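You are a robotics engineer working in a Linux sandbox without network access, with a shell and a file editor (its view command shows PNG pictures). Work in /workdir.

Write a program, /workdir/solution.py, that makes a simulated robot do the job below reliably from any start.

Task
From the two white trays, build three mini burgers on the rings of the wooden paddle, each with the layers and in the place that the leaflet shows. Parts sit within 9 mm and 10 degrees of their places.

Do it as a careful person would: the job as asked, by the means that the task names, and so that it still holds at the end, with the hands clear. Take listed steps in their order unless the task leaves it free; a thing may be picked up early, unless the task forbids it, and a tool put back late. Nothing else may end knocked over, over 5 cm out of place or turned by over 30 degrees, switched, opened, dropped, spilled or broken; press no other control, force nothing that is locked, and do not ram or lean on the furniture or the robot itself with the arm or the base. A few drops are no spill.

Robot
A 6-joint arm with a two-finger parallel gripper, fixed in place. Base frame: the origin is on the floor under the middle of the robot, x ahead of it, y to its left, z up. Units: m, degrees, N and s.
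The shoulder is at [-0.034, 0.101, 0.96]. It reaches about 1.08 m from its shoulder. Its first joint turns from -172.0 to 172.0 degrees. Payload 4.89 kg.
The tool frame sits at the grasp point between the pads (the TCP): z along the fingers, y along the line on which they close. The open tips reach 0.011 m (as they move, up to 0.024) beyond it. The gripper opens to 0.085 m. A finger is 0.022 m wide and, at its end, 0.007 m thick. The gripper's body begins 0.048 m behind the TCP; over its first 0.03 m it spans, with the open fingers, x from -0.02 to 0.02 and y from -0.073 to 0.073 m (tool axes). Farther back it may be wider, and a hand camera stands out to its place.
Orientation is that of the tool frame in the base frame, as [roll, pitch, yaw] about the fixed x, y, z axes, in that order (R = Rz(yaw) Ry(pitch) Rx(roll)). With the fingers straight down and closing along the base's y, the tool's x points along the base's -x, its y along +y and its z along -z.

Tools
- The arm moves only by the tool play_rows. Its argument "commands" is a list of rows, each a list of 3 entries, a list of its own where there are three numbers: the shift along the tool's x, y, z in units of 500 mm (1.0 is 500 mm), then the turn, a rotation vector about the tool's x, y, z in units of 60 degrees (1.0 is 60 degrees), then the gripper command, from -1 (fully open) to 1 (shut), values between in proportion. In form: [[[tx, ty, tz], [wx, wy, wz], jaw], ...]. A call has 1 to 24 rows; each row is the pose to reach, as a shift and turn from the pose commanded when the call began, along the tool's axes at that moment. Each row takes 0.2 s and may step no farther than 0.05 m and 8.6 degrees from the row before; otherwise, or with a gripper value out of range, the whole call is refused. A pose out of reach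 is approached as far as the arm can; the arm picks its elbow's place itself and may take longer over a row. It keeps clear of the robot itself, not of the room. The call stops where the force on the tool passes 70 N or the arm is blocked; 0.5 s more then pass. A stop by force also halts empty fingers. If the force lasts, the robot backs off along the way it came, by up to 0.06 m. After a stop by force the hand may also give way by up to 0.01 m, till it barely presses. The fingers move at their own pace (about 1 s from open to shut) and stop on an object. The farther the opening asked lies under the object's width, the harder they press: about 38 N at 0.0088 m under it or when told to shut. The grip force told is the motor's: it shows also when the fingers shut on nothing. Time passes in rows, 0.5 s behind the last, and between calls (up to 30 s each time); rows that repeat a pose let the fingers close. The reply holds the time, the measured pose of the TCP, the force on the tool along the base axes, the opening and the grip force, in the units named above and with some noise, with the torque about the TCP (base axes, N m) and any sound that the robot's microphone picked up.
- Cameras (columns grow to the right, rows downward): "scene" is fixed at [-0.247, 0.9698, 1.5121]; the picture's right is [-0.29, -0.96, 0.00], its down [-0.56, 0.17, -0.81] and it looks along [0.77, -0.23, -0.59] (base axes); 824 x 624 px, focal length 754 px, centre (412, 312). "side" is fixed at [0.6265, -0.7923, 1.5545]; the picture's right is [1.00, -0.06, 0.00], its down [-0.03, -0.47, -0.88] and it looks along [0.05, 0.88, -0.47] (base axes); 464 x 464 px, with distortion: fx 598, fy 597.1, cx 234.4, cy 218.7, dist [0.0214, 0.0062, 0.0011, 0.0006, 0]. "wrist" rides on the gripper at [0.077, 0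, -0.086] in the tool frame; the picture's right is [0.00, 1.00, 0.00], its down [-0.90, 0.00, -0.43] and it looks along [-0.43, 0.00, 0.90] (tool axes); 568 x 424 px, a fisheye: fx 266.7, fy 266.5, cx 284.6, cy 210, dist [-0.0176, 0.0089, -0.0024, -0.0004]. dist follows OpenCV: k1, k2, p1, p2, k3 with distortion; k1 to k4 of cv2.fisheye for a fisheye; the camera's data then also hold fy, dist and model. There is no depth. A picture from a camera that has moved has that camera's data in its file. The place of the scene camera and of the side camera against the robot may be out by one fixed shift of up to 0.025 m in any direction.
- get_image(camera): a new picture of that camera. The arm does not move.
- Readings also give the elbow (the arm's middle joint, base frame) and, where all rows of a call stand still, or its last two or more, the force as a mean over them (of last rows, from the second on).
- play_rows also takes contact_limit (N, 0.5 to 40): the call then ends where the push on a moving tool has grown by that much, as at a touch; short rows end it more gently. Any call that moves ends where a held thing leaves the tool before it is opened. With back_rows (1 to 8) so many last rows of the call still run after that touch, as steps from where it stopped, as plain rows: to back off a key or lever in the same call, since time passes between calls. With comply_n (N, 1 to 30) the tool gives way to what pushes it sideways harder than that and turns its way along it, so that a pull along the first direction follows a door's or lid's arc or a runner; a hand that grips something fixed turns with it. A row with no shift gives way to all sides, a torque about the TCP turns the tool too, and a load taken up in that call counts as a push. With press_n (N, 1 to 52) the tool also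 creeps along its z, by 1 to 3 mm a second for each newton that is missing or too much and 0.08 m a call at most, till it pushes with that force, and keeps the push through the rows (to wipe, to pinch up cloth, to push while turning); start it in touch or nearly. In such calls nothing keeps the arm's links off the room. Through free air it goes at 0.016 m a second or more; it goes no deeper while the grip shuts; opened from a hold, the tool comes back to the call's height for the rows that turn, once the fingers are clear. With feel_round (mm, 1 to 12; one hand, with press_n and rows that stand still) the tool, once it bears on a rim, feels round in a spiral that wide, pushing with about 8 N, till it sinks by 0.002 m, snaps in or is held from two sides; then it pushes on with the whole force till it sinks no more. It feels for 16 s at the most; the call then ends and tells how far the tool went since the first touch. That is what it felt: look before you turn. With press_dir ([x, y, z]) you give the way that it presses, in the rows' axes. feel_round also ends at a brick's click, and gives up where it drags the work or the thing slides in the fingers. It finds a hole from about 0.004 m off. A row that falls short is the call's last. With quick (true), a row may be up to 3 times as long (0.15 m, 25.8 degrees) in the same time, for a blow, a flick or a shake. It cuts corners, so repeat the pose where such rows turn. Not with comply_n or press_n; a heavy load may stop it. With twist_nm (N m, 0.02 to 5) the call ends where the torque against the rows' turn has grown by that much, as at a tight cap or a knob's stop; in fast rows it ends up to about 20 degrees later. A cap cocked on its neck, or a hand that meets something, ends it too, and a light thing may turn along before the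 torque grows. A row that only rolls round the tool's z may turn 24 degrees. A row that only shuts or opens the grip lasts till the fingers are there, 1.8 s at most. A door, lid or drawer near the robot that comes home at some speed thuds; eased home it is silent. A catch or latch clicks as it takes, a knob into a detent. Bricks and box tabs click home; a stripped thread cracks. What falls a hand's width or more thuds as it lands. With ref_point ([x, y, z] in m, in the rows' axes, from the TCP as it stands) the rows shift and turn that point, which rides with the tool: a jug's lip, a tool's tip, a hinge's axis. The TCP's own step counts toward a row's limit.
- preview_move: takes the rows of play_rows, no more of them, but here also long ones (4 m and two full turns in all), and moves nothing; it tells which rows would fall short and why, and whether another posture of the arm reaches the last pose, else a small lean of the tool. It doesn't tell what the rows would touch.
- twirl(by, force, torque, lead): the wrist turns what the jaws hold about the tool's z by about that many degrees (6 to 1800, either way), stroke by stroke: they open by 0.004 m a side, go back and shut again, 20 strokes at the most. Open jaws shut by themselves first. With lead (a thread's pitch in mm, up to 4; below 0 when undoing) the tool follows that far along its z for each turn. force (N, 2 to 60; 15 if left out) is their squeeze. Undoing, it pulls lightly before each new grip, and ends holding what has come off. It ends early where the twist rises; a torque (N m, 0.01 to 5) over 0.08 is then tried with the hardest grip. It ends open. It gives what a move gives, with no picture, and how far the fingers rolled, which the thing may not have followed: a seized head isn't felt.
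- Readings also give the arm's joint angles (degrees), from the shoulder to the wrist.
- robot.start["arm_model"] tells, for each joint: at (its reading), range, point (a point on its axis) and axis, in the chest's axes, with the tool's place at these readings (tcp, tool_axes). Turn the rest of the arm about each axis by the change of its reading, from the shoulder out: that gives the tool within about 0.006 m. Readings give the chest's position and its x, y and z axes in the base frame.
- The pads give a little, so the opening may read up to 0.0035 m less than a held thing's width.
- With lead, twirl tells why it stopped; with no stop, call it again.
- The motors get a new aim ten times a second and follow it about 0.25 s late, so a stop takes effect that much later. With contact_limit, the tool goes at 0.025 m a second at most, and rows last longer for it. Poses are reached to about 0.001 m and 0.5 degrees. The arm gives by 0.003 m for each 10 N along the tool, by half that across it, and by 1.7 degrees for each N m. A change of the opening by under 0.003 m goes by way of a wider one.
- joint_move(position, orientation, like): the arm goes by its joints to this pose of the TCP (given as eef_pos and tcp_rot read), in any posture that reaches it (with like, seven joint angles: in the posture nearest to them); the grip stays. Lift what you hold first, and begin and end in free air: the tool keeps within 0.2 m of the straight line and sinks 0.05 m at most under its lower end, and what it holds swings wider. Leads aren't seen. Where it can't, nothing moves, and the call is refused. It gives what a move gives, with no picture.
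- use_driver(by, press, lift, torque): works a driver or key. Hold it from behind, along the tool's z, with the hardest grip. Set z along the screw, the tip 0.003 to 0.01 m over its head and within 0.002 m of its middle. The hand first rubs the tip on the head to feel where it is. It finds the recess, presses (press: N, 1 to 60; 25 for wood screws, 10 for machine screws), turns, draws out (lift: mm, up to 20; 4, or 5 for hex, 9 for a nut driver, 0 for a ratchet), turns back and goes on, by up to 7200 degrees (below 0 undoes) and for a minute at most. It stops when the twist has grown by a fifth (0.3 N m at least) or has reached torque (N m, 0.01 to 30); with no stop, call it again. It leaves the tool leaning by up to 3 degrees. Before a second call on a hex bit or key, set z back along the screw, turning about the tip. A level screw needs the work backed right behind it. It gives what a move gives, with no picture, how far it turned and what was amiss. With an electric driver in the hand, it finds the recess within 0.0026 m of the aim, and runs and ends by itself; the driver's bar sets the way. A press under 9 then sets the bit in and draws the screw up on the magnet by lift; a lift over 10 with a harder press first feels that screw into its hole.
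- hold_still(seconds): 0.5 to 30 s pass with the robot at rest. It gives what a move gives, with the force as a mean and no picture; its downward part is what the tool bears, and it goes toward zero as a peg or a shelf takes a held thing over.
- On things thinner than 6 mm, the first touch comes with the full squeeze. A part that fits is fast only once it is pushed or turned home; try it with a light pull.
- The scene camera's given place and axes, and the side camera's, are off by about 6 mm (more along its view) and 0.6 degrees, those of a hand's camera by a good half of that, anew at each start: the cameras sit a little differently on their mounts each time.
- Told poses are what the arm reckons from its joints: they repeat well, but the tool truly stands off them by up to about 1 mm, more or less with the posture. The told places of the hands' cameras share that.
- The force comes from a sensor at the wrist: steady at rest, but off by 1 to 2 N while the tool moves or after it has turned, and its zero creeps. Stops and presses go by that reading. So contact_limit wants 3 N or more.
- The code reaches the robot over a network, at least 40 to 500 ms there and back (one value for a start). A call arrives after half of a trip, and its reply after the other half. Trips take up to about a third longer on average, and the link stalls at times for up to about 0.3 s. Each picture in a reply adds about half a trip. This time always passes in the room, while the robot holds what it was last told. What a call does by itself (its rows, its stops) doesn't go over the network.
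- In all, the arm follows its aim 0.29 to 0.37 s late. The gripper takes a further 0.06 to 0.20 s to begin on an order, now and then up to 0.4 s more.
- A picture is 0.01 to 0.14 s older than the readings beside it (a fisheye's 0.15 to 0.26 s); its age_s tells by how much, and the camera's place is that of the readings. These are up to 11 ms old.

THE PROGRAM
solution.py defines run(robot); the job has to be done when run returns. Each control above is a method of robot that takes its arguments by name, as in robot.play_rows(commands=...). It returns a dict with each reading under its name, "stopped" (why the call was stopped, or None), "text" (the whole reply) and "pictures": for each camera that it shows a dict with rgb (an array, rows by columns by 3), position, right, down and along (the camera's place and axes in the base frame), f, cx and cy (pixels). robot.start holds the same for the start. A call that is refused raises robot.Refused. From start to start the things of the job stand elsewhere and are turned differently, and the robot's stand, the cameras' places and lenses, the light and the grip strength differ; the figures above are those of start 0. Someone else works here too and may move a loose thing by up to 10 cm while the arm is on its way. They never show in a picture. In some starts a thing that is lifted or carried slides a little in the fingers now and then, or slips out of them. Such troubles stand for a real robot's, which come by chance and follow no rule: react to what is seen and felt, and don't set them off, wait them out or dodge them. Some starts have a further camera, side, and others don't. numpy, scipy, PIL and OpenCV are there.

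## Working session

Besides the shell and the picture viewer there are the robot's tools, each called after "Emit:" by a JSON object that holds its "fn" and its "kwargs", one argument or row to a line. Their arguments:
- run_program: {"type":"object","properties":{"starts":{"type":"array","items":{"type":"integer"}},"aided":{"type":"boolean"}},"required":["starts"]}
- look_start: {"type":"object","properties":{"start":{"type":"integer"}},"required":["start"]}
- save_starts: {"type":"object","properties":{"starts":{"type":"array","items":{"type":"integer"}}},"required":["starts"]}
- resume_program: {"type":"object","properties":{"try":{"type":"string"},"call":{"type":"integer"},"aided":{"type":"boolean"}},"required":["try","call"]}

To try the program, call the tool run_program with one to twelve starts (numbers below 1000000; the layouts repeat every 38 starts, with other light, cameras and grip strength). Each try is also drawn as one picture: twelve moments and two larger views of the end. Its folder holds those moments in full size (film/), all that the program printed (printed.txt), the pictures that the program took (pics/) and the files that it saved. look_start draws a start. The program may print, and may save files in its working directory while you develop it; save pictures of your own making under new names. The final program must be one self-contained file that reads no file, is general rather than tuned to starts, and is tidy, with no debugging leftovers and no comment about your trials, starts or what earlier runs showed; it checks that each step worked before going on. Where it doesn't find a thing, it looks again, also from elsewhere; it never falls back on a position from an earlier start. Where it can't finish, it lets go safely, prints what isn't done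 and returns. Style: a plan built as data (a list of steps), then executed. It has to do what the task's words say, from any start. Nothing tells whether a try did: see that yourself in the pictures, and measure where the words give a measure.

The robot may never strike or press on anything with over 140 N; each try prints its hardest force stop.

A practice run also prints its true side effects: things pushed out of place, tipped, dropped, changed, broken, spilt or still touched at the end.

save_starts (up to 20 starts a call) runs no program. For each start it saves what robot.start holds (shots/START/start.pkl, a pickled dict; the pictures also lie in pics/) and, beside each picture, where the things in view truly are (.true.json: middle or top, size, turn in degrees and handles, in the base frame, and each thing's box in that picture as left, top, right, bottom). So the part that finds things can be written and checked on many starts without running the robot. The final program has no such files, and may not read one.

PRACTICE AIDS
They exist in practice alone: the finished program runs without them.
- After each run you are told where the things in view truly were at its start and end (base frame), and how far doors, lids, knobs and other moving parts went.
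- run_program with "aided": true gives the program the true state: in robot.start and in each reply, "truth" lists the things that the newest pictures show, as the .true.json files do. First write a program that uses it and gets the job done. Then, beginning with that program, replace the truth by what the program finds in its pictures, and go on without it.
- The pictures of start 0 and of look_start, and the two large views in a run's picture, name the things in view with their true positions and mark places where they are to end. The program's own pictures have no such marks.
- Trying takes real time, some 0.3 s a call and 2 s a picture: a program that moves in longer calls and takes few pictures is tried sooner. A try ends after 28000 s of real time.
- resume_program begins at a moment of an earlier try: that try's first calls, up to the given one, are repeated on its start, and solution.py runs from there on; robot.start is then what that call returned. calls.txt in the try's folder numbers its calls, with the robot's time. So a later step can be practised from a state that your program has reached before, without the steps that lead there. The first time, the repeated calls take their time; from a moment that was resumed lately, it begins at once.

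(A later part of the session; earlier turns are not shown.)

```bash
cd /workdir; grep -v 'by=refresh' runs/006_start0/trace.txt | sed 's/0\.\([0-9]\)/.\1/g' | cut -c1-210 | head -95
```

```text
   .0 > perform [, bun bottom as layer 1 on ring 1, False]
   .0   rough_paddle [[V?], [.0599, .0, .9601], 1.1] -> B([.7199, .564, .816],-44.0) 
   5.8   rough_paddle [[V1], [.7199, .564, .816], .4] -> B([.6719, .592, .816],-44.0) 
  2.8   rough_paddle [[V4, V5], [.6719, .592, .816], .35] -> B([.6719, .596, .816],-44.0) 
  2.8   fit_paddle [V2, B([.6719, .596, .816],-44.0), .015] -> [B([.6717, .5964, .816],-44.9), .627] 
  2.8   fit_paddle [V3, B([.6719, .596, .816],-44.0), .015] -> [B([.6732, .6, .816],-45.2), .7306] 
  2.8   fit_paddle [V4, B([.6719, .596, .816],-44.0), .015] -> [B([.6718, .5971, .816],-45.0), .6959] 
  2.8   fit_paddle [V5, B([.6719, .596, .816],-44.0), .015] -> [B([.6688, .5987, .816],-45.1), .7268] 
  2.8   calibrate_mount [[V2, V3, V4, V5], B([.6719, .596, .816],-44.0)] -> [[.0016, .001, -.0018, -.0017, .0024, .0005], B([.671, .5995, .816],-45.0), .08391] 
  2.8 > survey []
  39.6   find_parts [[V6, V7, V8, V9, V10]] -> [<tomato [.9594, .0989, .8]>, <bun top [.5293, .5522, .7984]>, <bun top [.4396, .6483, .8013]>, <bun top [.5312, .7495, .8002]>, <cheese [.681, .4194, .8011]>, <on
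  59.1   find_parts [[V6, V7, V8, V9, V10, V11, V12, V13, V14, V15, V16]] -> [<bun top [.5288, .5525, .7997]>, <tomato [.959, .099, .7996]>, <cheese [.6805, .4195, .8009]>, <bun top [.5383, .7486, .7953]>, <pat
  59.1   fit_tray [[V7, V6, V15, V8], B([.863, .3235, .809],-45.0), .02] -> [B([.8538, .3235, .809],-44.6), .2247] 
  59.1   fit_tray [[V9, V11, V13, V12], B([.419, .7595, .809],-45.0), .02] -> [B([.426, .7534, .809],-43.2), .3882] 
  91.1   find_parts [[V6, V7, V8, V9, V10, V11, V12, V13, V14, V15, V16, V17, V18, V19, V20, V21, V22, V23, V24, V25]] -> [<bun top [.528, .5527, .7988]>, <cheese [.6805, .4198, .8012]>, <bun top [.5383, .7486,
 107.9   find_parts [[V6, V7, V8, V9, V10, V11, V12, V13, V14, V15, V16, V17, V18, V19, V20, V21, V22, V23, V24, V25, V26, V27, V28]] -> [<tomato [.9594, .0993, .7989]>, <bun top [.528, .5527, .7988]>, <cheese 
 107.9 < survey [<tomato [.9594, .0993, .8]>, <bun top [.528, .5527, .8]>, <cheese [.6805, .4195, .8]>, <cheese [.815, .2766, .804]>, <patty [.8627, .3252, .804]>, <bun top [.5357, .7485, .804]>, <tomato [1.055
 107.9 > pick [, <bun bottom [.4074, .8669, .804]>]
 107.9   choose_grip [, <bun bottom [.4074, .8669, .804]>, []] -> P([.4074, .8669, .804],85,48) room=2.8
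 119.2   find_parts [[V29]] -> [] 
 119.2   choose_grip [, <bun bottom [.4086, .8638, .804]>, []] -> P([.4086, .8638, .804],85,32) room=3.2
 121.5   find_parts [[V30]] -> [] 
 121.5   choose_grip [, <bun bottom [.4086, .865, .804]>, []] -> P([.4086, .865, .804],85,32) room=3.2
 126.7   feel_down [, P([.4086, .865, .8015],85,32), .008] -> True dz=.9 dxy=.5 gap=.0644 F=[.0, -.2, .7]
 13.1   set_gap [, .0475] -> None .054 2.1
 13.1 > place [, bun bottom as layer 1 on ring 1]
 134.1   fit_paddle [V31, B([.671, .5995, .816],-45.0)] -> [B([.6729, .602, .816],-44.4), .105] 
 134.1   paddle_in_place [, V31] -> False 
 136.7   rough_paddle [[V32], [.671, .5995, .816], .32] -> B([.655, .6155, .816],-44.0) 
 136.7   fit_paddle [V32, B([.655, .6155, .816],-44.0)] -> [B([.651, .6198, .816],-45.1), .294] 
 139.0   rough_paddle [[V33], [.671, .5995, .816], .32] -> B([.663, .6075, .816],136.0) 
 139.0   fit_paddle [V33, B([.663, .6075, .816],136.0)] -> [B([.6705, .5998, .816],134.8), .5746] 
 146.9   feel_down [, P([.7339, .5359, .8166],135,32), .006] -> True dz=.6 dxy=.1 gap=.054 F=[-.2, .1, .4]
 146.9   confirm [V34, bun bottom, [.7339, .5359, .816], .014] -> [.7316, .5362, .816] d=2.3 fit=.62 unl=.7 rival=5.0 cheese by=place
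 15.9   feel_down [, P([.7362, .5357, .8166],135,32), .006] -> True dz=.6 dxy=.8 gap=.054 F=[.0, -.1, .3]
 15.9   confirm [V35, bun bottom, [.7339, .5359, .816], .014] -> [.7335, .5352, .816] d=.9 fit=.59 unl=.5 rival=4.7 cheese by=place
 153.2   set_gap [, .064] -> None .0648 .0
 155.0 > inspect []
 157.8   rough_paddle [[V36], [.6705, .5998, .816], .32] -> B([.6705, .5998, .816],-44.0) 
 157.8   fit_paddle [V36, B([.6705, .5998, .816],-44.0)] -> [B([.6711, .5996, .816],-45.1), .6233] 
 157.8   confirm [V36, bun bottom, [.6076, .6634, .816], .012] -> None d=2.0 fit=.24 unl=6.5 rival=2.3 cheese by=inspect
 16.1   confirm [V37, bun bottom, [.6076, .6634, .816], .022] -> None d=.7 fit=.30 unl=9.4 rival=2.2 cheese by=inspect
 16.1 > search_near [, [.6076, .6634, .816]]
 168.3   find_parts [[V38, V39, V40], [.81, .832, .854]] -> [<bun top [.5293, .5527, .7969]>, <bun top [.5293, .7497, .7973]>, <cheese [.6821, .4217, .8018]>, <bun top [.4355, .6498, .7977]>, <patty [.4189, .75
 168.3 > perform [, bun bottom as layer 1 on ring 1, False]
 168.3 > pick [, <bun bottom [.7369, .5352, .816]>]
 168.3   choose_grip [, <bun bottom [.7369, .5352, .816]>, []] -> P([.7369, .5352, .816],230,0) room=112.5
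 172.6   find_parts [[V41]] -> [] 
 172.6   choose_grip [, <bun bottom [.7347, .5355, .816]>, []] -> P([.7347, .5355, .816],230,0) room=11.3
 177.7   feel_down [, P([.7347, .5355, .813],230,0), .008] -> True dz=.6 dxy=.5 gap=.0644 F=[-.1, -.2, .7]
 181.2   set_gap [, .0475] -> None .0533 18.4
 181.2 > place [, bun bottom as layer 1 on ring 1]
 185.6   fit_paddle [V42, B([.6711, .5996, .816],-45.1)] -> [B([.6708, .6, .816],-45.1), .8055] 
 185.6   paddle_in_place [, V42] -> True 
 19.0   feel_down [, P([.6076, .6634, .8166],-45,0), .006] -> True dz=.7 dxy=.4 gap=.0533 F=[-.4, -.3, 1.0]
 19.0   confirm [V43, bun bottom, [.6076, .6634, .816], .014] -> [.6046, .6638, .816] d=3.0 fit=.63 unl=.6 rival=4.8 cheese by=place
 193.9   feel_down [, P([.6105, .6633, .8166],-45,0), .006] -> True dz=.8 dxy=.3 gap=.0533 F=[-.3, -.2, .2]
 193.9   confirm [V44, bun bottom, [.6076, .6634, .816], .014] -> [.6072, .6644, .816] d=1.0 fit=.61 unl=.5 rival=5.0 cheese by=place
 196.2   set_gap [, .064] -> None .064 .2
 198.1 > inspect []
 20.5   rough_paddle [[V45], [.6711, .5996, .816], .32] -> B([.6711, .5996, .816],-44.0) 
 20.5   fit_paddle [V45, B([.6711, .5996, .816],-44.0)] -> [B([.6714, .5994, .816],-45.1), .6435] 
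 20.5   confirm [V45, bun bottom, [.6079, .6632, .816], .012] -> [.608, .6638, .816] d=.6 fit=.51 unl=.8 rival=4.1 cheese by=inspect
 20.5 > perform [, bun bottom as layer 1 on ring 2, False]
 20.5 > pick [, <bun bottom [.3506, .8018, .804]>]
 20.5   choose_grip [, <bun bottom [.3506, .8018, .804]>, []] -> P([.3506, .8018, .804],315,0) room=25.7
 204.5   find_parts [[V46]] -> [] 
 204.5   choose_grip [, <bun bottom [.3506, .8018, .804]>, []] -> P([.3506, .8018, .804],315,0) room=25.7
 209.7   feel_down [, P([.3506, .8018, .8011],315,0), .008] -> True dz=.8 dxy=.1 gap=.064 F=[-.4, -.4, .6]
 213.0   set_gap [, .0475] -> None .0533 18.1
 213.0 > place [, bun bottom as layer 1 on ring 2]
 217.7   fit_paddle [V47, B([.6714, .5994, .816],-45.1)] -> [B([.6706, .5995, .816],-45.1), .7977] 
 217.7   paddle_in_place [, V47] -> True 
 222.2   feel_down [, P([.6714, .5994, .8166],-45,0), .006] -> True dz=.7 dxy=.3 gap=.0533 F=[.5, -.3, .9]
 222.2   confirm [V48, bun bottom, [.6714, .5994, .816], .014] -> [.6706, .5992, .816] d=.8 fit=.52 unl=.4 rival=4.7 cheese by=place
 224.6   set_gap [, .064] -> None .064 .0
 226.4 > inspect []
 228.2   rough_paddle [[V49], [.6714, .5994, .816], .32] -> B([.6714, .5994, .816],-44.0) 
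 228.2   fit_paddle [V49, B([.6714, .5994, .816],-44.0)] -> [B([.6715, .5995, .816],-45.1), .645] 
 228.2   confirm [V49, bun bottom, [.608, .6632, .816], .012] -> [.6079, .6638, .816] d=.6 fit=.52 unl=.9 rival=4.1 cheese by=inspect
 228.2   confirm [V49, bun bottom, [.6715, .5995, .816], .012] -> [.672, .5979, .816] d=1.6 fit=.59 unl=.6 rival=4.4 cheese by=inspect
 228.2 > perform [, bun bottom as layer 1 on ring 3, False]
 228.2 > pick [, <bun bottom [.3445, .9354, .8]>]
 228.2   choose_grip [, <bun bottom [.3445, .9354, .8]>, []] -> P([.3445, .9354, .8],40,24) room=12.5
 232.6   find_parts [[V50]] -> [] 
 232.6   choose_grip [, <bun bottom [.3448, .9354, .8]>, []] -> P([.3448, .9354, .8],40,24) room=12.3
 237.7   feel_down [, P([.3448, .9354, .7973],40,24), .008] -> True dz=1.0 dxy=.4 gap=.0644 F=[-.2, .4, 1.0]
 241.2   set_gap [, .0475] -> None .0533 18.1
 241.2 > place [, bun bottom as layer 1 on ring 3]
 248.0   fit_paddle [V51, B([.6715, .5995, .816],-45.1)] -> [B([.6713, .5954, .816],-44.4), .08969] 
 248.0   paddle_in_place [, V51] -> False 
 25.4   rough_paddle [[V52], [.6715, .5995, .816], .32] -> B([.7035, .5675, .816],-44.0) 
 25.4   fit_paddle [V52, B([.7035, .5675, .816],-44.0)] -> [B([.7127, .5585, .816],-45.2), .2837] 
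 252.7   rough_paddle [[V53], [.6715, .5995, .816], .32] -> B([.6915, .5795, .816],-44.0) 
 252.7   fit_paddle [V53, B([.6915, .5795, .816],-44.0)] -> [B([.6925, .5792, .816],-45.1), .2541] 
```

```bash
cd /workdir; ls dev runs; wc -l dev/*.py; cat dev/build.sh
```

```text
dev:
all.py
build.sh
p1_head.py
p2_vision.py
p3_hand.py
p4_arm.py
p5_job.py
t1.py
t2.py
t3.py
t4.py
t5.py
tools.py
trace.py

runs:
003_start2
004_start2
005_start13
005_start20
005_start23
005_start24
005_start27
005_start29
005_start35
005_start38
006_start0
  1125 dev/all.py
   144 dev/p1_head.py
   374 dev/p2_vision.py
    37 dev/p3_hand.py
   135 dev/p4_arm.py
   435 dev/p5_job.py
    22 dev/t1.py
    30 dev/t2.py
    27 dev/t3.py
    15 dev/t4.py
    16 dev/t5.py
    26 dev/tools.py
    56 dev/trace.py
  2442 total
#!/bin/bash
cd /workdir/dev; cat p[0-9]_*.py > ../solution.py; [ "$1" = final ] || cat trace.py >> ../solution.py; python3 -c "import ast;ast.parse(open('/workdir/solution.py').read())"
```

```bash
cd /workdir; cat dev/p1_head.py dev/p2_vision.py
```

```text
"""Builds the leaflet's three mini burgers on the rings of the wooden paddle.

The scene camera tells roughly where the food is; the wrist camera then maps the parts, the trays
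and the paddle. The plan is a list of steps, one for each part, in the leaflet's order. Each part is
found again just before it is gripped, measured in the fingers, set down by touch and then checked.
Lengths are in metres, angles in degrees, places in the base frame.
"""
from collections import Counter
from dataclasses import dataclass, replace

import cv2
import numpy as np
from scipy import ndimage
from scipy.optimize import least_squares
from scipy.spatial.transform import Rotation

# ---------------------------------------------------------------------------------- the things

# Steps 2 to 7 of the leaflet; in each, the rings from the paddle's blunt end to its handle.
LEAFLET = [
    ("bun bottom", "bun bottom", "bun bottom"),
    ("patty", "cucumber", "tomato"),
    ("cheese", "patty", "patty"),
    ("patty", "cheese", "onion"),
    ("onion", "tomato", "cucumber"),
    ("bun top", "bun top", "bun top"),
]


@dataclass(frozen=True)
class Kind:
    """A sort of part: its outline from the side as (radius, height) points, and its looks."""
    name: str
    profile: tuple
    looks: tuple
    spread: tuple

    @property
    def radius(self):
        return max(r for r, _ in self.profile)

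    @property
    def height(self):
        return max(h for _, h in self.profile)


def slab(radius, height, lower_round=0.0005, upper_round=0.0005):
    return ((radius - lower_round, 0.0), (radius, lower_round),
            (radius, height - upper_round), (radius - upper_round, height))


def dome(radius, height, wall=0.006):
    arc = [(radius * np.cos(a), wall + (height - wall) * np.sin(a)) for a in np.linspace(0, np.pi / 2, 10)]
    return ((radius, 0.001), *arc)


# Looks: hue, saturation and brightness of the rim, which glare spares, and mottling of the face.
KINDS = {kind.name: kind for kind in [
    Kind("bun bottom", slab(0.027, 0.016, 0.004), (48, 0.56, 0.86, 0.35), (5, 0.15, 0.2, 0.3)),
    Kind("bun top", dome(0.027, 0.025), (35, 0.96, 0.58, 0.9), (3, 0.07, 0.13, 0.5)),
    Kind("patty", slab(0.027, 0.012, 0.003, 0.003), (18, 0.52, 0.35, -0.3), (6, 0.1, 0.09, 0.7)),
    Kind("cheese", slab(0.026, 0.008), (46, 0.7, 0.92, -1.25), (6, 0.15, 0.2, 0.4)),
    Kind("tomato", slab(0.026, 0.009), (14, 0.72, 0.83, 1.05), (4.5, 0.14, 0.16, 0.5)),
    Kind("onion", slab(0.025, 0.009), (-48, 0.3, 0.6, -1.0), (12, 0.12, 0.22, 1.0)),
    Kind("cucumber", slab(0.023, 0.009), (92, 0.43, 0.68, -0.3), (10, 0.14, 0.2, 0.8)),
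]}

TABLE_Z = 0.800
TRAY_SIZE = (0.262, 0.212)
TRAY_FLOOR_Z, TRAY_RIM_Z, TRAY_RIM_WIDTH = TABLE_Z + 0.004, TABLE_Z + 0.009, 0.005
PADDLE_SIZE, HANDLE_SIZE = (0.272, 0.100), (0.044, 0.031)
PADDLE_Z = TABLE_Z + 0.016
RING_RADIUS, RING_PITCH = 0.0315, 0.090

UP = np.array([0.0, 0.0, 1.0])


def heading(yaw):
    """The level unit vector (or vectors) at that yaw."""
    a = np.radians(yaw)
    return np.stack([np.cos(a), np.sin(a), np.zeros_like(a)], axis=-1)


def at_height(point, z):
    return np.array([point[0], point[1], z])


def level_distance(a, b):
    return float(np.hypot(a[0] - b[0], a[1] - b[1]))


def wrap(angle):
    return (angle + 180) % 360 - 180


@dataclass
class Board:
    """A flat oblong thing: a tray, or the paddle's body with its yaw towards the handle."""
    centre: np.ndarray
    yaw: float
    size: tuple

    def point(self, along, across=0.0):
        return (self.centre + np.multiply.outer(along, heading(self.yaw))
                + np.multiply.outer(across, heading(self.yaw + 90)))

    def outside(self, points):
        """How far the points lie outside the outline (negative inside)."""
        offset = np.asarray(points) - self.centre
        return np.maximum(np.abs(offset @ heading(self.yaw)) - self.size[0] / 2,
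                          np.abs(offset @ heading(self.yaw + 90)) - self.size[1] / 2)

    def border(self):
        """Points on the straight stretches of the outline, and their outward normals."""
        points, normals = [], []
        for side in range(4):
            normal, tangent = heading(self.yaw + 90 * side), heading(self.yaw + 90 * side + 90)
            half = self.size[1 - side % 2] / 2 - 0.012
            for s in np.linspace(-half, half, int(half / 0.0025)):
                points.append(self.centre + normal * self.size[side % 2] / 2 + tangent * s)
                normals.append(normal)
        return np.array(points), np.array(normals)


def ring_centre(paddle, ring):
    return paddle.point((ring - 1) * RING_PITCH)


def handle_of(paddle):
    return Board(paddle.point((PADDLE_SIZE[0] + HANDLE_SIZE[0]) / 2), paddle.yaw, HANDLE_SIZE)


@dataclass(eq=False)
class Part:
    """One piece of food. foot is the middle of its underside; perched, that it lies on other things."""
    kind: Kind
    foot: np.ndarray
    perched: bool = False

    @property
    def top(self):
        return self.foot + UP * self.kind.height


# -------------------------------------------------------------------------------------- seeing

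AROUND = heading(np.arange(0, 360, 5.0))
PROBE_STEP = 0.0005
MIN_FIT, MAX_UNLIKENESS, SURE_COST = 0.33, 5.0, -3.5


class View:
    """One picture and its camera. hand is where the gripper was; mount corrects the camera's pose."""

    def __init__(self, picture, hand=None, mount=np.zeros(6)):
        self.picture, self.hand = picture, hand
        self.remount(mount)
        rgb = cv2.GaussianBlur(picture["rgb"].astype(np.float32), (0, 0), 0.6)
        pixels = rgb[::3, ::3].reshape(-1, 3)
        low, high = pixels.min(axis=1), pixels.max(axis=1)
        grey = pixels[(low > 0.65 * np.percentile(low, 96)) & (high < 248) & (low > 0.72 * high)]
        cast = np.median(grey / grey.mean(axis=1, keepdims=True), axis=0) if len(grey) > 50 else np.ones(3)
        white = np.percentile((pixels / cast).min(axis=1), 96)
        self.rgb = (np.minimum(rgb / cast, 255 / cast.max()) / max(white, 60)).astype(np.float32)

    def remount(self, mount):
        axes = np.array([self.picture[name] for name in ("right", "down", "along")], float).T
        self.position = np.asarray(self.picture["position"], float) + axes @ mount[:3]
        self.axes = axes @ Rotation.from_rotvec(mount[3:]).as_matrix()

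    def project(self, points):
        """Pixels of the points, and their angles off the optical axis in radians."""
        camera = self.picture
        q = (points - self.position) @ self.axes
        r = np.hypot(q[..., 0], q[..., 1]) + 1e-12
        angle = np.arctan2(r, q[..., 2])
        k = camera.get("dist", np.zeros(4))
        if camera.get("model") == "fisheye":
            spread = angle * np.polyval([k[3], k[2], k[1], k[0], 1], angle ** 2)
        else:
            spread = np.tan(np.minimum(angle, 1.2))
            spread = spread * np.polyval([k[1], k[0], 1], spread ** 2)
        focal = np.array([camera["f"], camera.get("fy", camera["f"])])
        return q[..., :2] * (spread / r)[..., None] * focal + [camera["cx"], camera["cy"]], angle

    def sample(self, points):
        """Colours at a 2-D array of points, and which of the points the picture shows."""
        pixels, angle = self.project(points)
        rows, columns = self.rgb.shape[:2]
        seen = (angle < 1.03) & ((pixels > 1) & (pixels < [columns - 2, rows - 2])).all(axis=-1)
        if self.hand is not None:
            seen &= ~self.hand.hides(self.position, points)
        colours = cv2.remap(self.rgb, pixels.astype(np.float32), None, cv2.INTER_LINEAR,
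                            borderMode=cv2.BORDER_REPLICATE)
        return colours, seen

    def slant(self, points):
        """How far from straight down the camera sees the points."""
        ray = self.position - points
        return np.degrees(np.arctan2(np.hypot(ray[..., 0], ray[..., 1]), ray[..., 2]))

    def shows(self, point, max_slant):
        """Whether a part at that point would be in plain sight."""
        return self.slant(point) < max_slant and self.sample((point + 0.03 * AROUND)[None])[1].mean() > 0.85

    def lines_up(self, spot, point, margin):
        """Whether the line of sight to spot passes point within margin."""
        ray = spot - self.position
        return level_distance(self.position + ray * (point[2] - self.position[2]) / ray[2], point) < margin


def level_grid(centre, half, step):
    x, y = np.meshgrid(*[np.arange(-round(half / step), round(half / step) + 1) * step] * 2)
    return centre + np.dstack([x, y, np.zeros_like(x)])


def hue_saturation_value(colours):
    hsv = cv2.cvtColor(np.ascontiguousarray(colours, np.float32), cv2.COLOR_RGB2HSV)
    return wrap(hsv[..., 0]), hsv[..., 1], hsv[..., 2]


def food_coloured(colours):
    """Food and wood, as against the white, grey and navy around them."""
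    hue, saturation, value = hue_saturation_value(colours)
    return (hue > -70) & (hue < 130) & (saturation > np.where(hue < -15, 0.12, 0.24)) & (value > 0.12)


def wood_coloured(colours):
    hue, saturation, value = hue_saturation_value(colours)
    return (hue > 18) & (hue < 39) & (saturation > 0.24) & (saturation < 0.68) & (value > 0.35)


def contrast_space(colours):
    """Colours rescaled so that a change of tint counts for more than a shadow does."""
    r, g, b = np.moveaxis(np.log(colours + 0.2), -1, 0)
    return np.stack([(r + g + b) / 5, 1.5 * (r - g), (r + g) / 2 - b], axis=-1)


def mosaic(views, grid):
    """The colours on a level grid, each from the view that sees it most steeply."""
    colours, best = np.zeros(grid.shape, np.float32), np.full(grid.shape[:2], 80.0)
    for view in views:
        sampled, seen = view.sample(grid)
        slant = view.slant(grid)
        better = seen & (slant < best)
        colours[better], best[better] = sampled[better], slant[better]
    return colours, best < 80


def round_spots(view, centre, half, step=0.0015, max_slant=45):
    """Places near centre, and at its height, where the picture shows a circle of a part's size."""
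    grid = level_grid(centre, half + 0.04, step)
    colours, seen = view.sample(grid)
    image = cv2.GaussianBlur(contrast_space(colours), (0, 0), 1.0)
    slope = (np.gradient(image, axis=1) + 1j * np.gradient(image, axis=0)) * (0.001 / step)
    edges = (slope ** 2).sum(axis=-1)
    edges = seen * edges / (np.abs(edges) + 0.02 ** 2)
    offset = level_grid(np.zeros(3), 0.036, step) @ [1, 1j, 0]
    band = np.exp(-((np.abs(offset) - 0.026) / 0.003) ** 2)
    kernel = band * np.exp(2j * np.angle(offset)) / band.sum()
    score = cv2.filter2D(edges.real.copy(), -1, kernel.real) + cv2.filter2D(edges.imag.copy(), -1, kernel.imag)
    peaks = (score == ndimage.maximum_filter(score, int(0.025 / step))) & (score > 0.33) & seen
    peaks &= (view.slant(grid) < max_slant) & (np.abs(grid - centre).max(axis=-1) <= half)
    return list(grid[peaks][np.argsort(-score[peaks])])


def probe(view, points, normals, reach, line=False, kind=None):
    """How strongly an edge (or a thin dark line) shows along each normal, within reach either way.

    With kind, edges count for more where that kind's colour ends.
    """
    count = round(reach / PROBE_STEP)
    steps = np.arange(-count, count + 1) * PROBE_STEP
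    colours, seen = view.sample(points[:, None] + normals[:, None] * steps[:, None])
    image = contrast_space(colours)
    if line:
        change = ndimage.black_tophat(image[..., 0], size=(1, 15), mode="nearest")
    else:
        change = np.linalg.norm(ndimage.gaussian_filter1d(image, 1.0, axis=1, order=1, mode="nearest"), axis=-1)
    strength = seen * change / (change + 0.04)
    if kind is not None:
        hue, saturation, value = hue_saturation_value(colours)
        own = ((np.abs(hue - kind.looks[0]) < 3 * kind.spread[0]) & (saturation > 0.4 * kind.looks[1])
               & (value < kind.looks[2] + 3 * kind.spread[2])).astype(float)
        within = ndimage.correlate1d(own, [1, 1, 1, 0, 0, 0, 0], axis=1, mode="nearest") / 3
        beyond = ndimage.correlate1d(own, [0] * 12 + [1] * 7, axis=1, mode="nearest") / 7
        strength *= 0.5 + 0.5 * within * np.clip(1 - 2 * beyond, 0, 1)
    return strength, seen


def align(strength, seen, levers, trials):
    """The change of pose that best lays a model on the probed edges, and how well it then fits.

    levers tells how far each model point moves along its normal for each unit of the change.
    """
    rows, last = np.arange(len(strength))[:, None], strength.shape[1] - 1

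    def columns(shifts):
        return np.clip(np.rint(shifts / PROBE_STEP).astype(int) + last // 2, 0, last)

    change = trials[np.argmax(strength[rows, columns(levers @ trials.T)].sum(axis=0))]
    for _ in range(3):
        near = columns((levers @ change)[:, None] + np.arange(-3, 4) * PROBE_STEP)
        weights = strength[rows, near] ** 6 + 1e-12
        shifts = ((weights * near).sum(axis=1) / weights.sum(axis=1) - last // 2) * PROBE_STEP
        weighted = levers.T * strength[rows, near].max(axis=1) ** 2
        change = change + np.linalg.solve(weighted @ levers + 0.05 * np.eye(len(change)),
                                          weighted @ (shifts - levers @ change))
    shown = seen[rows, near].all(axis=1)
    fit = strength[rows, near[:, 1:-1]].max(axis=1)[shown].sum() / max(shown.sum(), 0.4 * len(shown))
    return change, float(fit)


def lattice(*axes):
    """All combinations of values within +-reach for each (reach, step)."""
    ranges = [np.arange(-round(reach / step), round(reach / step) + 1) * step for reach, step in axes]
    return np.stack(np.meshgrid(*ranges), axis=-1).reshape(-1, len(axes))


def silhouette(kind, foot, eye):
    """The points of a level part that form its outline as seen from eye."""
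    radii, heights = np.array(kind.profile).T
    ray = eye - foot
    outermost = np.argmax((radii - (AROUND @ ray)[:, None]) / (ray[2] - heights), axis=1)
    return foot + AROUND * radii[outermost, None] + UP * heights[outermost, None]


def fit_part(views, kind, foot, reach=0.006, rise=0.0):
    """Moves foot sideways (and by up to rise in height) until the part's outline lies on the edges."""
    probes = []
    for view in views:
        points = silhouette(kind, foot, view.position)
        ray = points - view.position
        parallax = (AROUND * ray).sum(axis=1) / -ray[:, 2] * (rise > 0)
        probes.append((*probe(view, points, AROUND, 1.5 * reach + rise + 0.007, kind=kind),
                       np.c_[AROUND[:, :2], parallax]))
    step = 0.002 if rise else 0.001
    shift, fit = align(*map(np.concatenate, zip(*probes)), lattice((reach, step), (reach, step), (rise, step)))
    return foot + shift, fit


def unlikeness(view, kind, foot):
    """How badly what lies there goes with the looks of that kind: about 1 or less for a true one."""
    middle = foot + UP * min(kind.height, 0.016)
    rim = middle + (silhouette(kind, foot, view.position) - middle) * np.linspace(0.74, 0.98, 6)[:, None, None]
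    colours, seen = view.sample(rim)
    rim_looks = np.stack(hue_saturation_value(colours), axis=-1)
    strongest = np.argmax(rim_looks[..., 1] * (np.abs(rim_looks[..., 0] - 30) < 110), axis=0)
    rim_looks = rim_looks[strongest, np.arange(len(AROUND))][seen.all(axis=0)]

    face = level_grid(middle, 0.018, 0.001)
    colours, seen = view.sample(face)
    seen &= np.linalg.norm(face - middle, axis=-1) < 0.018
    if len(rim_looks) < len(AROUND) / 2 or seen.mean() < 0.4:
        return np.inf
    saturation = hue_saturation_value(colours)[1]
    fine, coarse = (ndimage.gaussian_filter(saturation * seen, sigma)[seen]
                    / ndimage.gaussian_filter(seen * 1.0, sigma)[seen] for sigma in (1.2, 3.5))
    mottling = np.log(max(100 * np.median(np.abs(fine - coarse)), 0.2))

    misfit = (np.array([*np.median(rim_looks, axis=0), mottling]) - kind.looks) / kind.spread
    misfit[0] = np.percentile(np.abs(rim_looks[:, 0] - kind.looks[0]), 65) / kind.spread[0]
    return float(np.mean(misfit ** 2))


def confirm(view, kind, foot, reach=0.008):
    """The foot of a part of that kind near the given one, or None if the picture shows none."""
    foot, fit = fit_part([view], kind, foot, reach)
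    if fit < MIN_FIT:
        return None
    own = unlikeness(view, kind, foot)
    rival = min(unlikeness(view, other, foot + UP * (kind.height - other.height) / 2) for other in KINDS.values())
    return foot if own < min(MAX_UNLIKENESS, rival + 2) else None


def identify(view, spot, views):
    """The part that a round spot of view is, judged from the views that show it best, or None."""
    colours, _ = view.sample(spot + np.linspace(0.017, 0.029, 9)[:, None, None] * AROUND)
    if food_coloured(colours).any(axis=0).mean() < 0.4:
        return None
    others = [other for other in views if other is not view and other.shows(spot, 48)]
    witnesses = [view, *sorted(others, key=lambda other: np.linalg.norm(other.position - spot))[:2]]
    stereo = max(level_distance(view.position, other.position) for other in witnesses) > 0.07
    candidates = []
    for kind in KINDS.values():
        foot, _ = fit_part([view], kind, spot - UP * 0.6 * kind.height)
        if unlikeness(view, kind, foot) > 2 * MAX_UNLIKENESS:
            continue
        foot, fit = fit_part(witnesses, kind, foot, 0.008, rise=0.014 if stereo else 0.0)
        unlike = np.average([min(unlikeness(other, kind, foot), 3 * MAX_UNLIKENESS) for other in witnesses],
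                            weights=[np.linalg.norm(other.position - foot) ** -3 for other in witnesses])
        if fit > MIN_FIT and unlike < MAX_UNLIKENESS:
            candidates.append((unlike - 10 * fit, Part(kind, foot), stereo))
    return min(candidates, key=lambda candidate: candidate[0], default=None)


def find_parts(views, heights=(TABLE_Z + 0.01,), known=()):
    """The parts other than the known ones that the views show; of several views, two must show each."""
    found = []
    for view in sorted(views, key=lambda view: view.position[2]):
        for z in heights:
            for spot in round_spots(view, at_height(view.position, z), view.position[2] - z):
                taken = [*known, *(part for cost, part in found if cost < SURE_COST)]
                if any(view.lines_up(spot, (part.foot + part.top) / 2, 0.014) for part in taken):
                    continue
                cost, part, stereo = identify(view, spot, views) or (None, None, False)
                if part and (stereo or len(views) == 1):
                    found.append((cost, part))
    parts = []
    for _, part in sorted(found, key=lambda entry: entry[0]):
        if all(level_distance(part.foot, other.foot) > 0.025 for other in parts):
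            parts.append(part)
    return parts


def match_board(evidence, grid, stencil, yaws, aloneness):
    """For each grid point, how well the evidence fills a shape there but not its surroundings, and at what yaw.

    stencil(offsets, yaw) tells how far the offsets lie outside the shape.
    """
    offsets = level_grid(np.zeros(3), 0.21, grid[0, 1, 0] - grid[0, 0, 0])
    best, best_yaw = np.full(evidence.shape, -np.inf), np.zeros(evidence.shape)
    for yaw in yaws:
        outside = stencil(offsets, yaw)
        inner, band = outside < 0, (outside > 0.004) & (outside < 0.022)
        score = cv2.filter2D(evidence.astype(np.float32), -1, inner / inner.sum() - aloneness * band / band.sum(),
                             borderType=cv2.BORDER_CONSTANT)
        best_yaw[score > best] = yaw
        best = np.maximum(best, score)
    return best, best_yaw


def fit_board(views, board, features, reach):
    """Shifts and turns a board until its features (points, normals, is a line) lie on the pictures'."""
    arm, probes = board.size[0] / 2, []
    for view in views:
        for points, normals, line in features:
            turning = np.cross(points - board.centre, normals)[:, 2] / arm
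            probes.append((*probe(view, points, normals, 1.5 * reach + 0.012, line), np.c_[normals[:, :2], turning]))
    trials = lattice((reach, 0.0015), (reach, 0.0015), (0.009, 0.0015))
    change, fit = align(*map(np.concatenate, zip(*probes)), trials)
    return Board(board.centre + [*change[:2], 0], board.yaw + np.degrees(change[2] / arm), board.size), fit


def fit_paddle(view, paddle, reach=0.009):
    rings = [(ring_centre(paddle, ring) + RING_RADIUS * AROUND, AROUND, True) for ring in range(3)]
    return fit_board([view], paddle, [(*paddle.border(), False), *rings], reach)


def fit_tray(views, tray, reach):
    """The inner wall of a tray's rim shows as a grey line."""
    wall = replace(tray, size=(TRAY_SIZE[0] - 0.006, TRAY_SIZE[1] - 0.006))
    return fit_board(views, tray, [(*wall.border(), True)], reach)


def rough_paddle(views, centre, half):
    """The paddle as a lone patch of wood of its shape, or None."""
    def stencil(offsets, yaw):
        body = Board(np.zeros(3), yaw, PADDLE_SIZE)
        return np.minimum(body.outside(offsets), handle_of(body).outside(offsets))

    grid = level_grid(at_height(centre, PADDLE_Z), half, 0.004)
    colours, _ = mosaic(views, grid)
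    evidence = 0.5 * wood_coloured(colours) + 0.5 * food_coloured(colours)
    score, yaw = match_board(evidence, grid, stencil, np.arange(-180, 180, 4.0), 1.0)
    best = np.unravel_index(np.argmax(score), score.shape)
    return Board(grid[best], yaw[best], PADDLE_SIZE) if score[best] > 0.55 else None


def find_trays(views, centre, parts):
    """The two white trays, of those white oblongs that have parts on or beside them."""
    grid = level_grid(at_height(centre, TRAY_RIM_Z), 0.66, 0.004)
    colours, seen = mosaic(views, grid)
    whiteness = np.clip((colours.min(axis=-1) - 0.5) / 0.35, 0, 1) * seen
    nearest = np.min([np.linalg.norm((grid - part.foot)[..., :2], axis=-1) for part in parts], axis=0)
    whiteness[nearest < 0.033] = 0.9
    score, yaw = match_board(ndimage.grey_opening(whiteness, size=9), grid,
                             lambda offsets, a: Board(np.zeros(3), a, TRAY_SIZE).outside(offsets),
                             np.arange(-90, 90, 3.0), 0.15)
    score[nearest > 0.13] = 0
    trays = []
    while len(trays) < 2 and score.max() > 0.5:
        best = np.unravel_index(np.argmax(score), score.shape)
        steepest = sorted(views, key=lambda view: view.slant(grid[best]))[:4]
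        trays.append(fit_tray(steepest, Board(grid[best], yaw[best], TRAY_SIZE), 0.02)[0])
        score[trays[-1].outside(grid) < 0.1] = 0
    return trays


def calibrate_mount(views, paddle):
    """The wrist camera's error of pose, from the bare rings as seen from several sides.

    Returns the correction, the paddle as it then lies and the error that is left, in pixels.
    """
    sightings = []
    for view in views:
        seen_as, _ = fit_paddle(view, paddle, 0.015)
        for ring in range(3):
            centre = ring_centre(seen_as, ring)
            strength, seen = probe(view, centre + RING_RADIUS * AROUND, AROUND, 0.009, line=True)
            shift, fit = align(strength, seen, AROUND[:, :2], lattice((0.004, 0.0005), (0.004, 0.0005)))
            if fit > 0.3 and seen.mean() > 0.8 and view.slant(centre) < 48:
                sightings.append((view, ring, view.project(centre + [*shift, 0])[0]))

    def paddle_for(x):
        return Board(paddle.centre + [x[6], x[7], 0], paddle.yaw + np.degrees(x[8]), PADDLE_SIZE)

    def errors(x):
        for view in views:
            view.remount(x[:6])
        misses = [view.project(ring_centre(paddle_for(x), ring))[0] - pixel for view, ring, pixel in sightings]
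        return np.concatenate([x[:3] / 0.005, x[3:6] / 0.008, x[6:] / 0.1, *misses])

    x = least_squares(errors, np.zeros(9), x_scale=0.005, loss="soft_l1").x
    left = errors(x)[9:]
    return x[:6], paddle_for(x), np.sqrt(np.mean(left ** 2)) if len(sightings) >= 6 else np.inf
```

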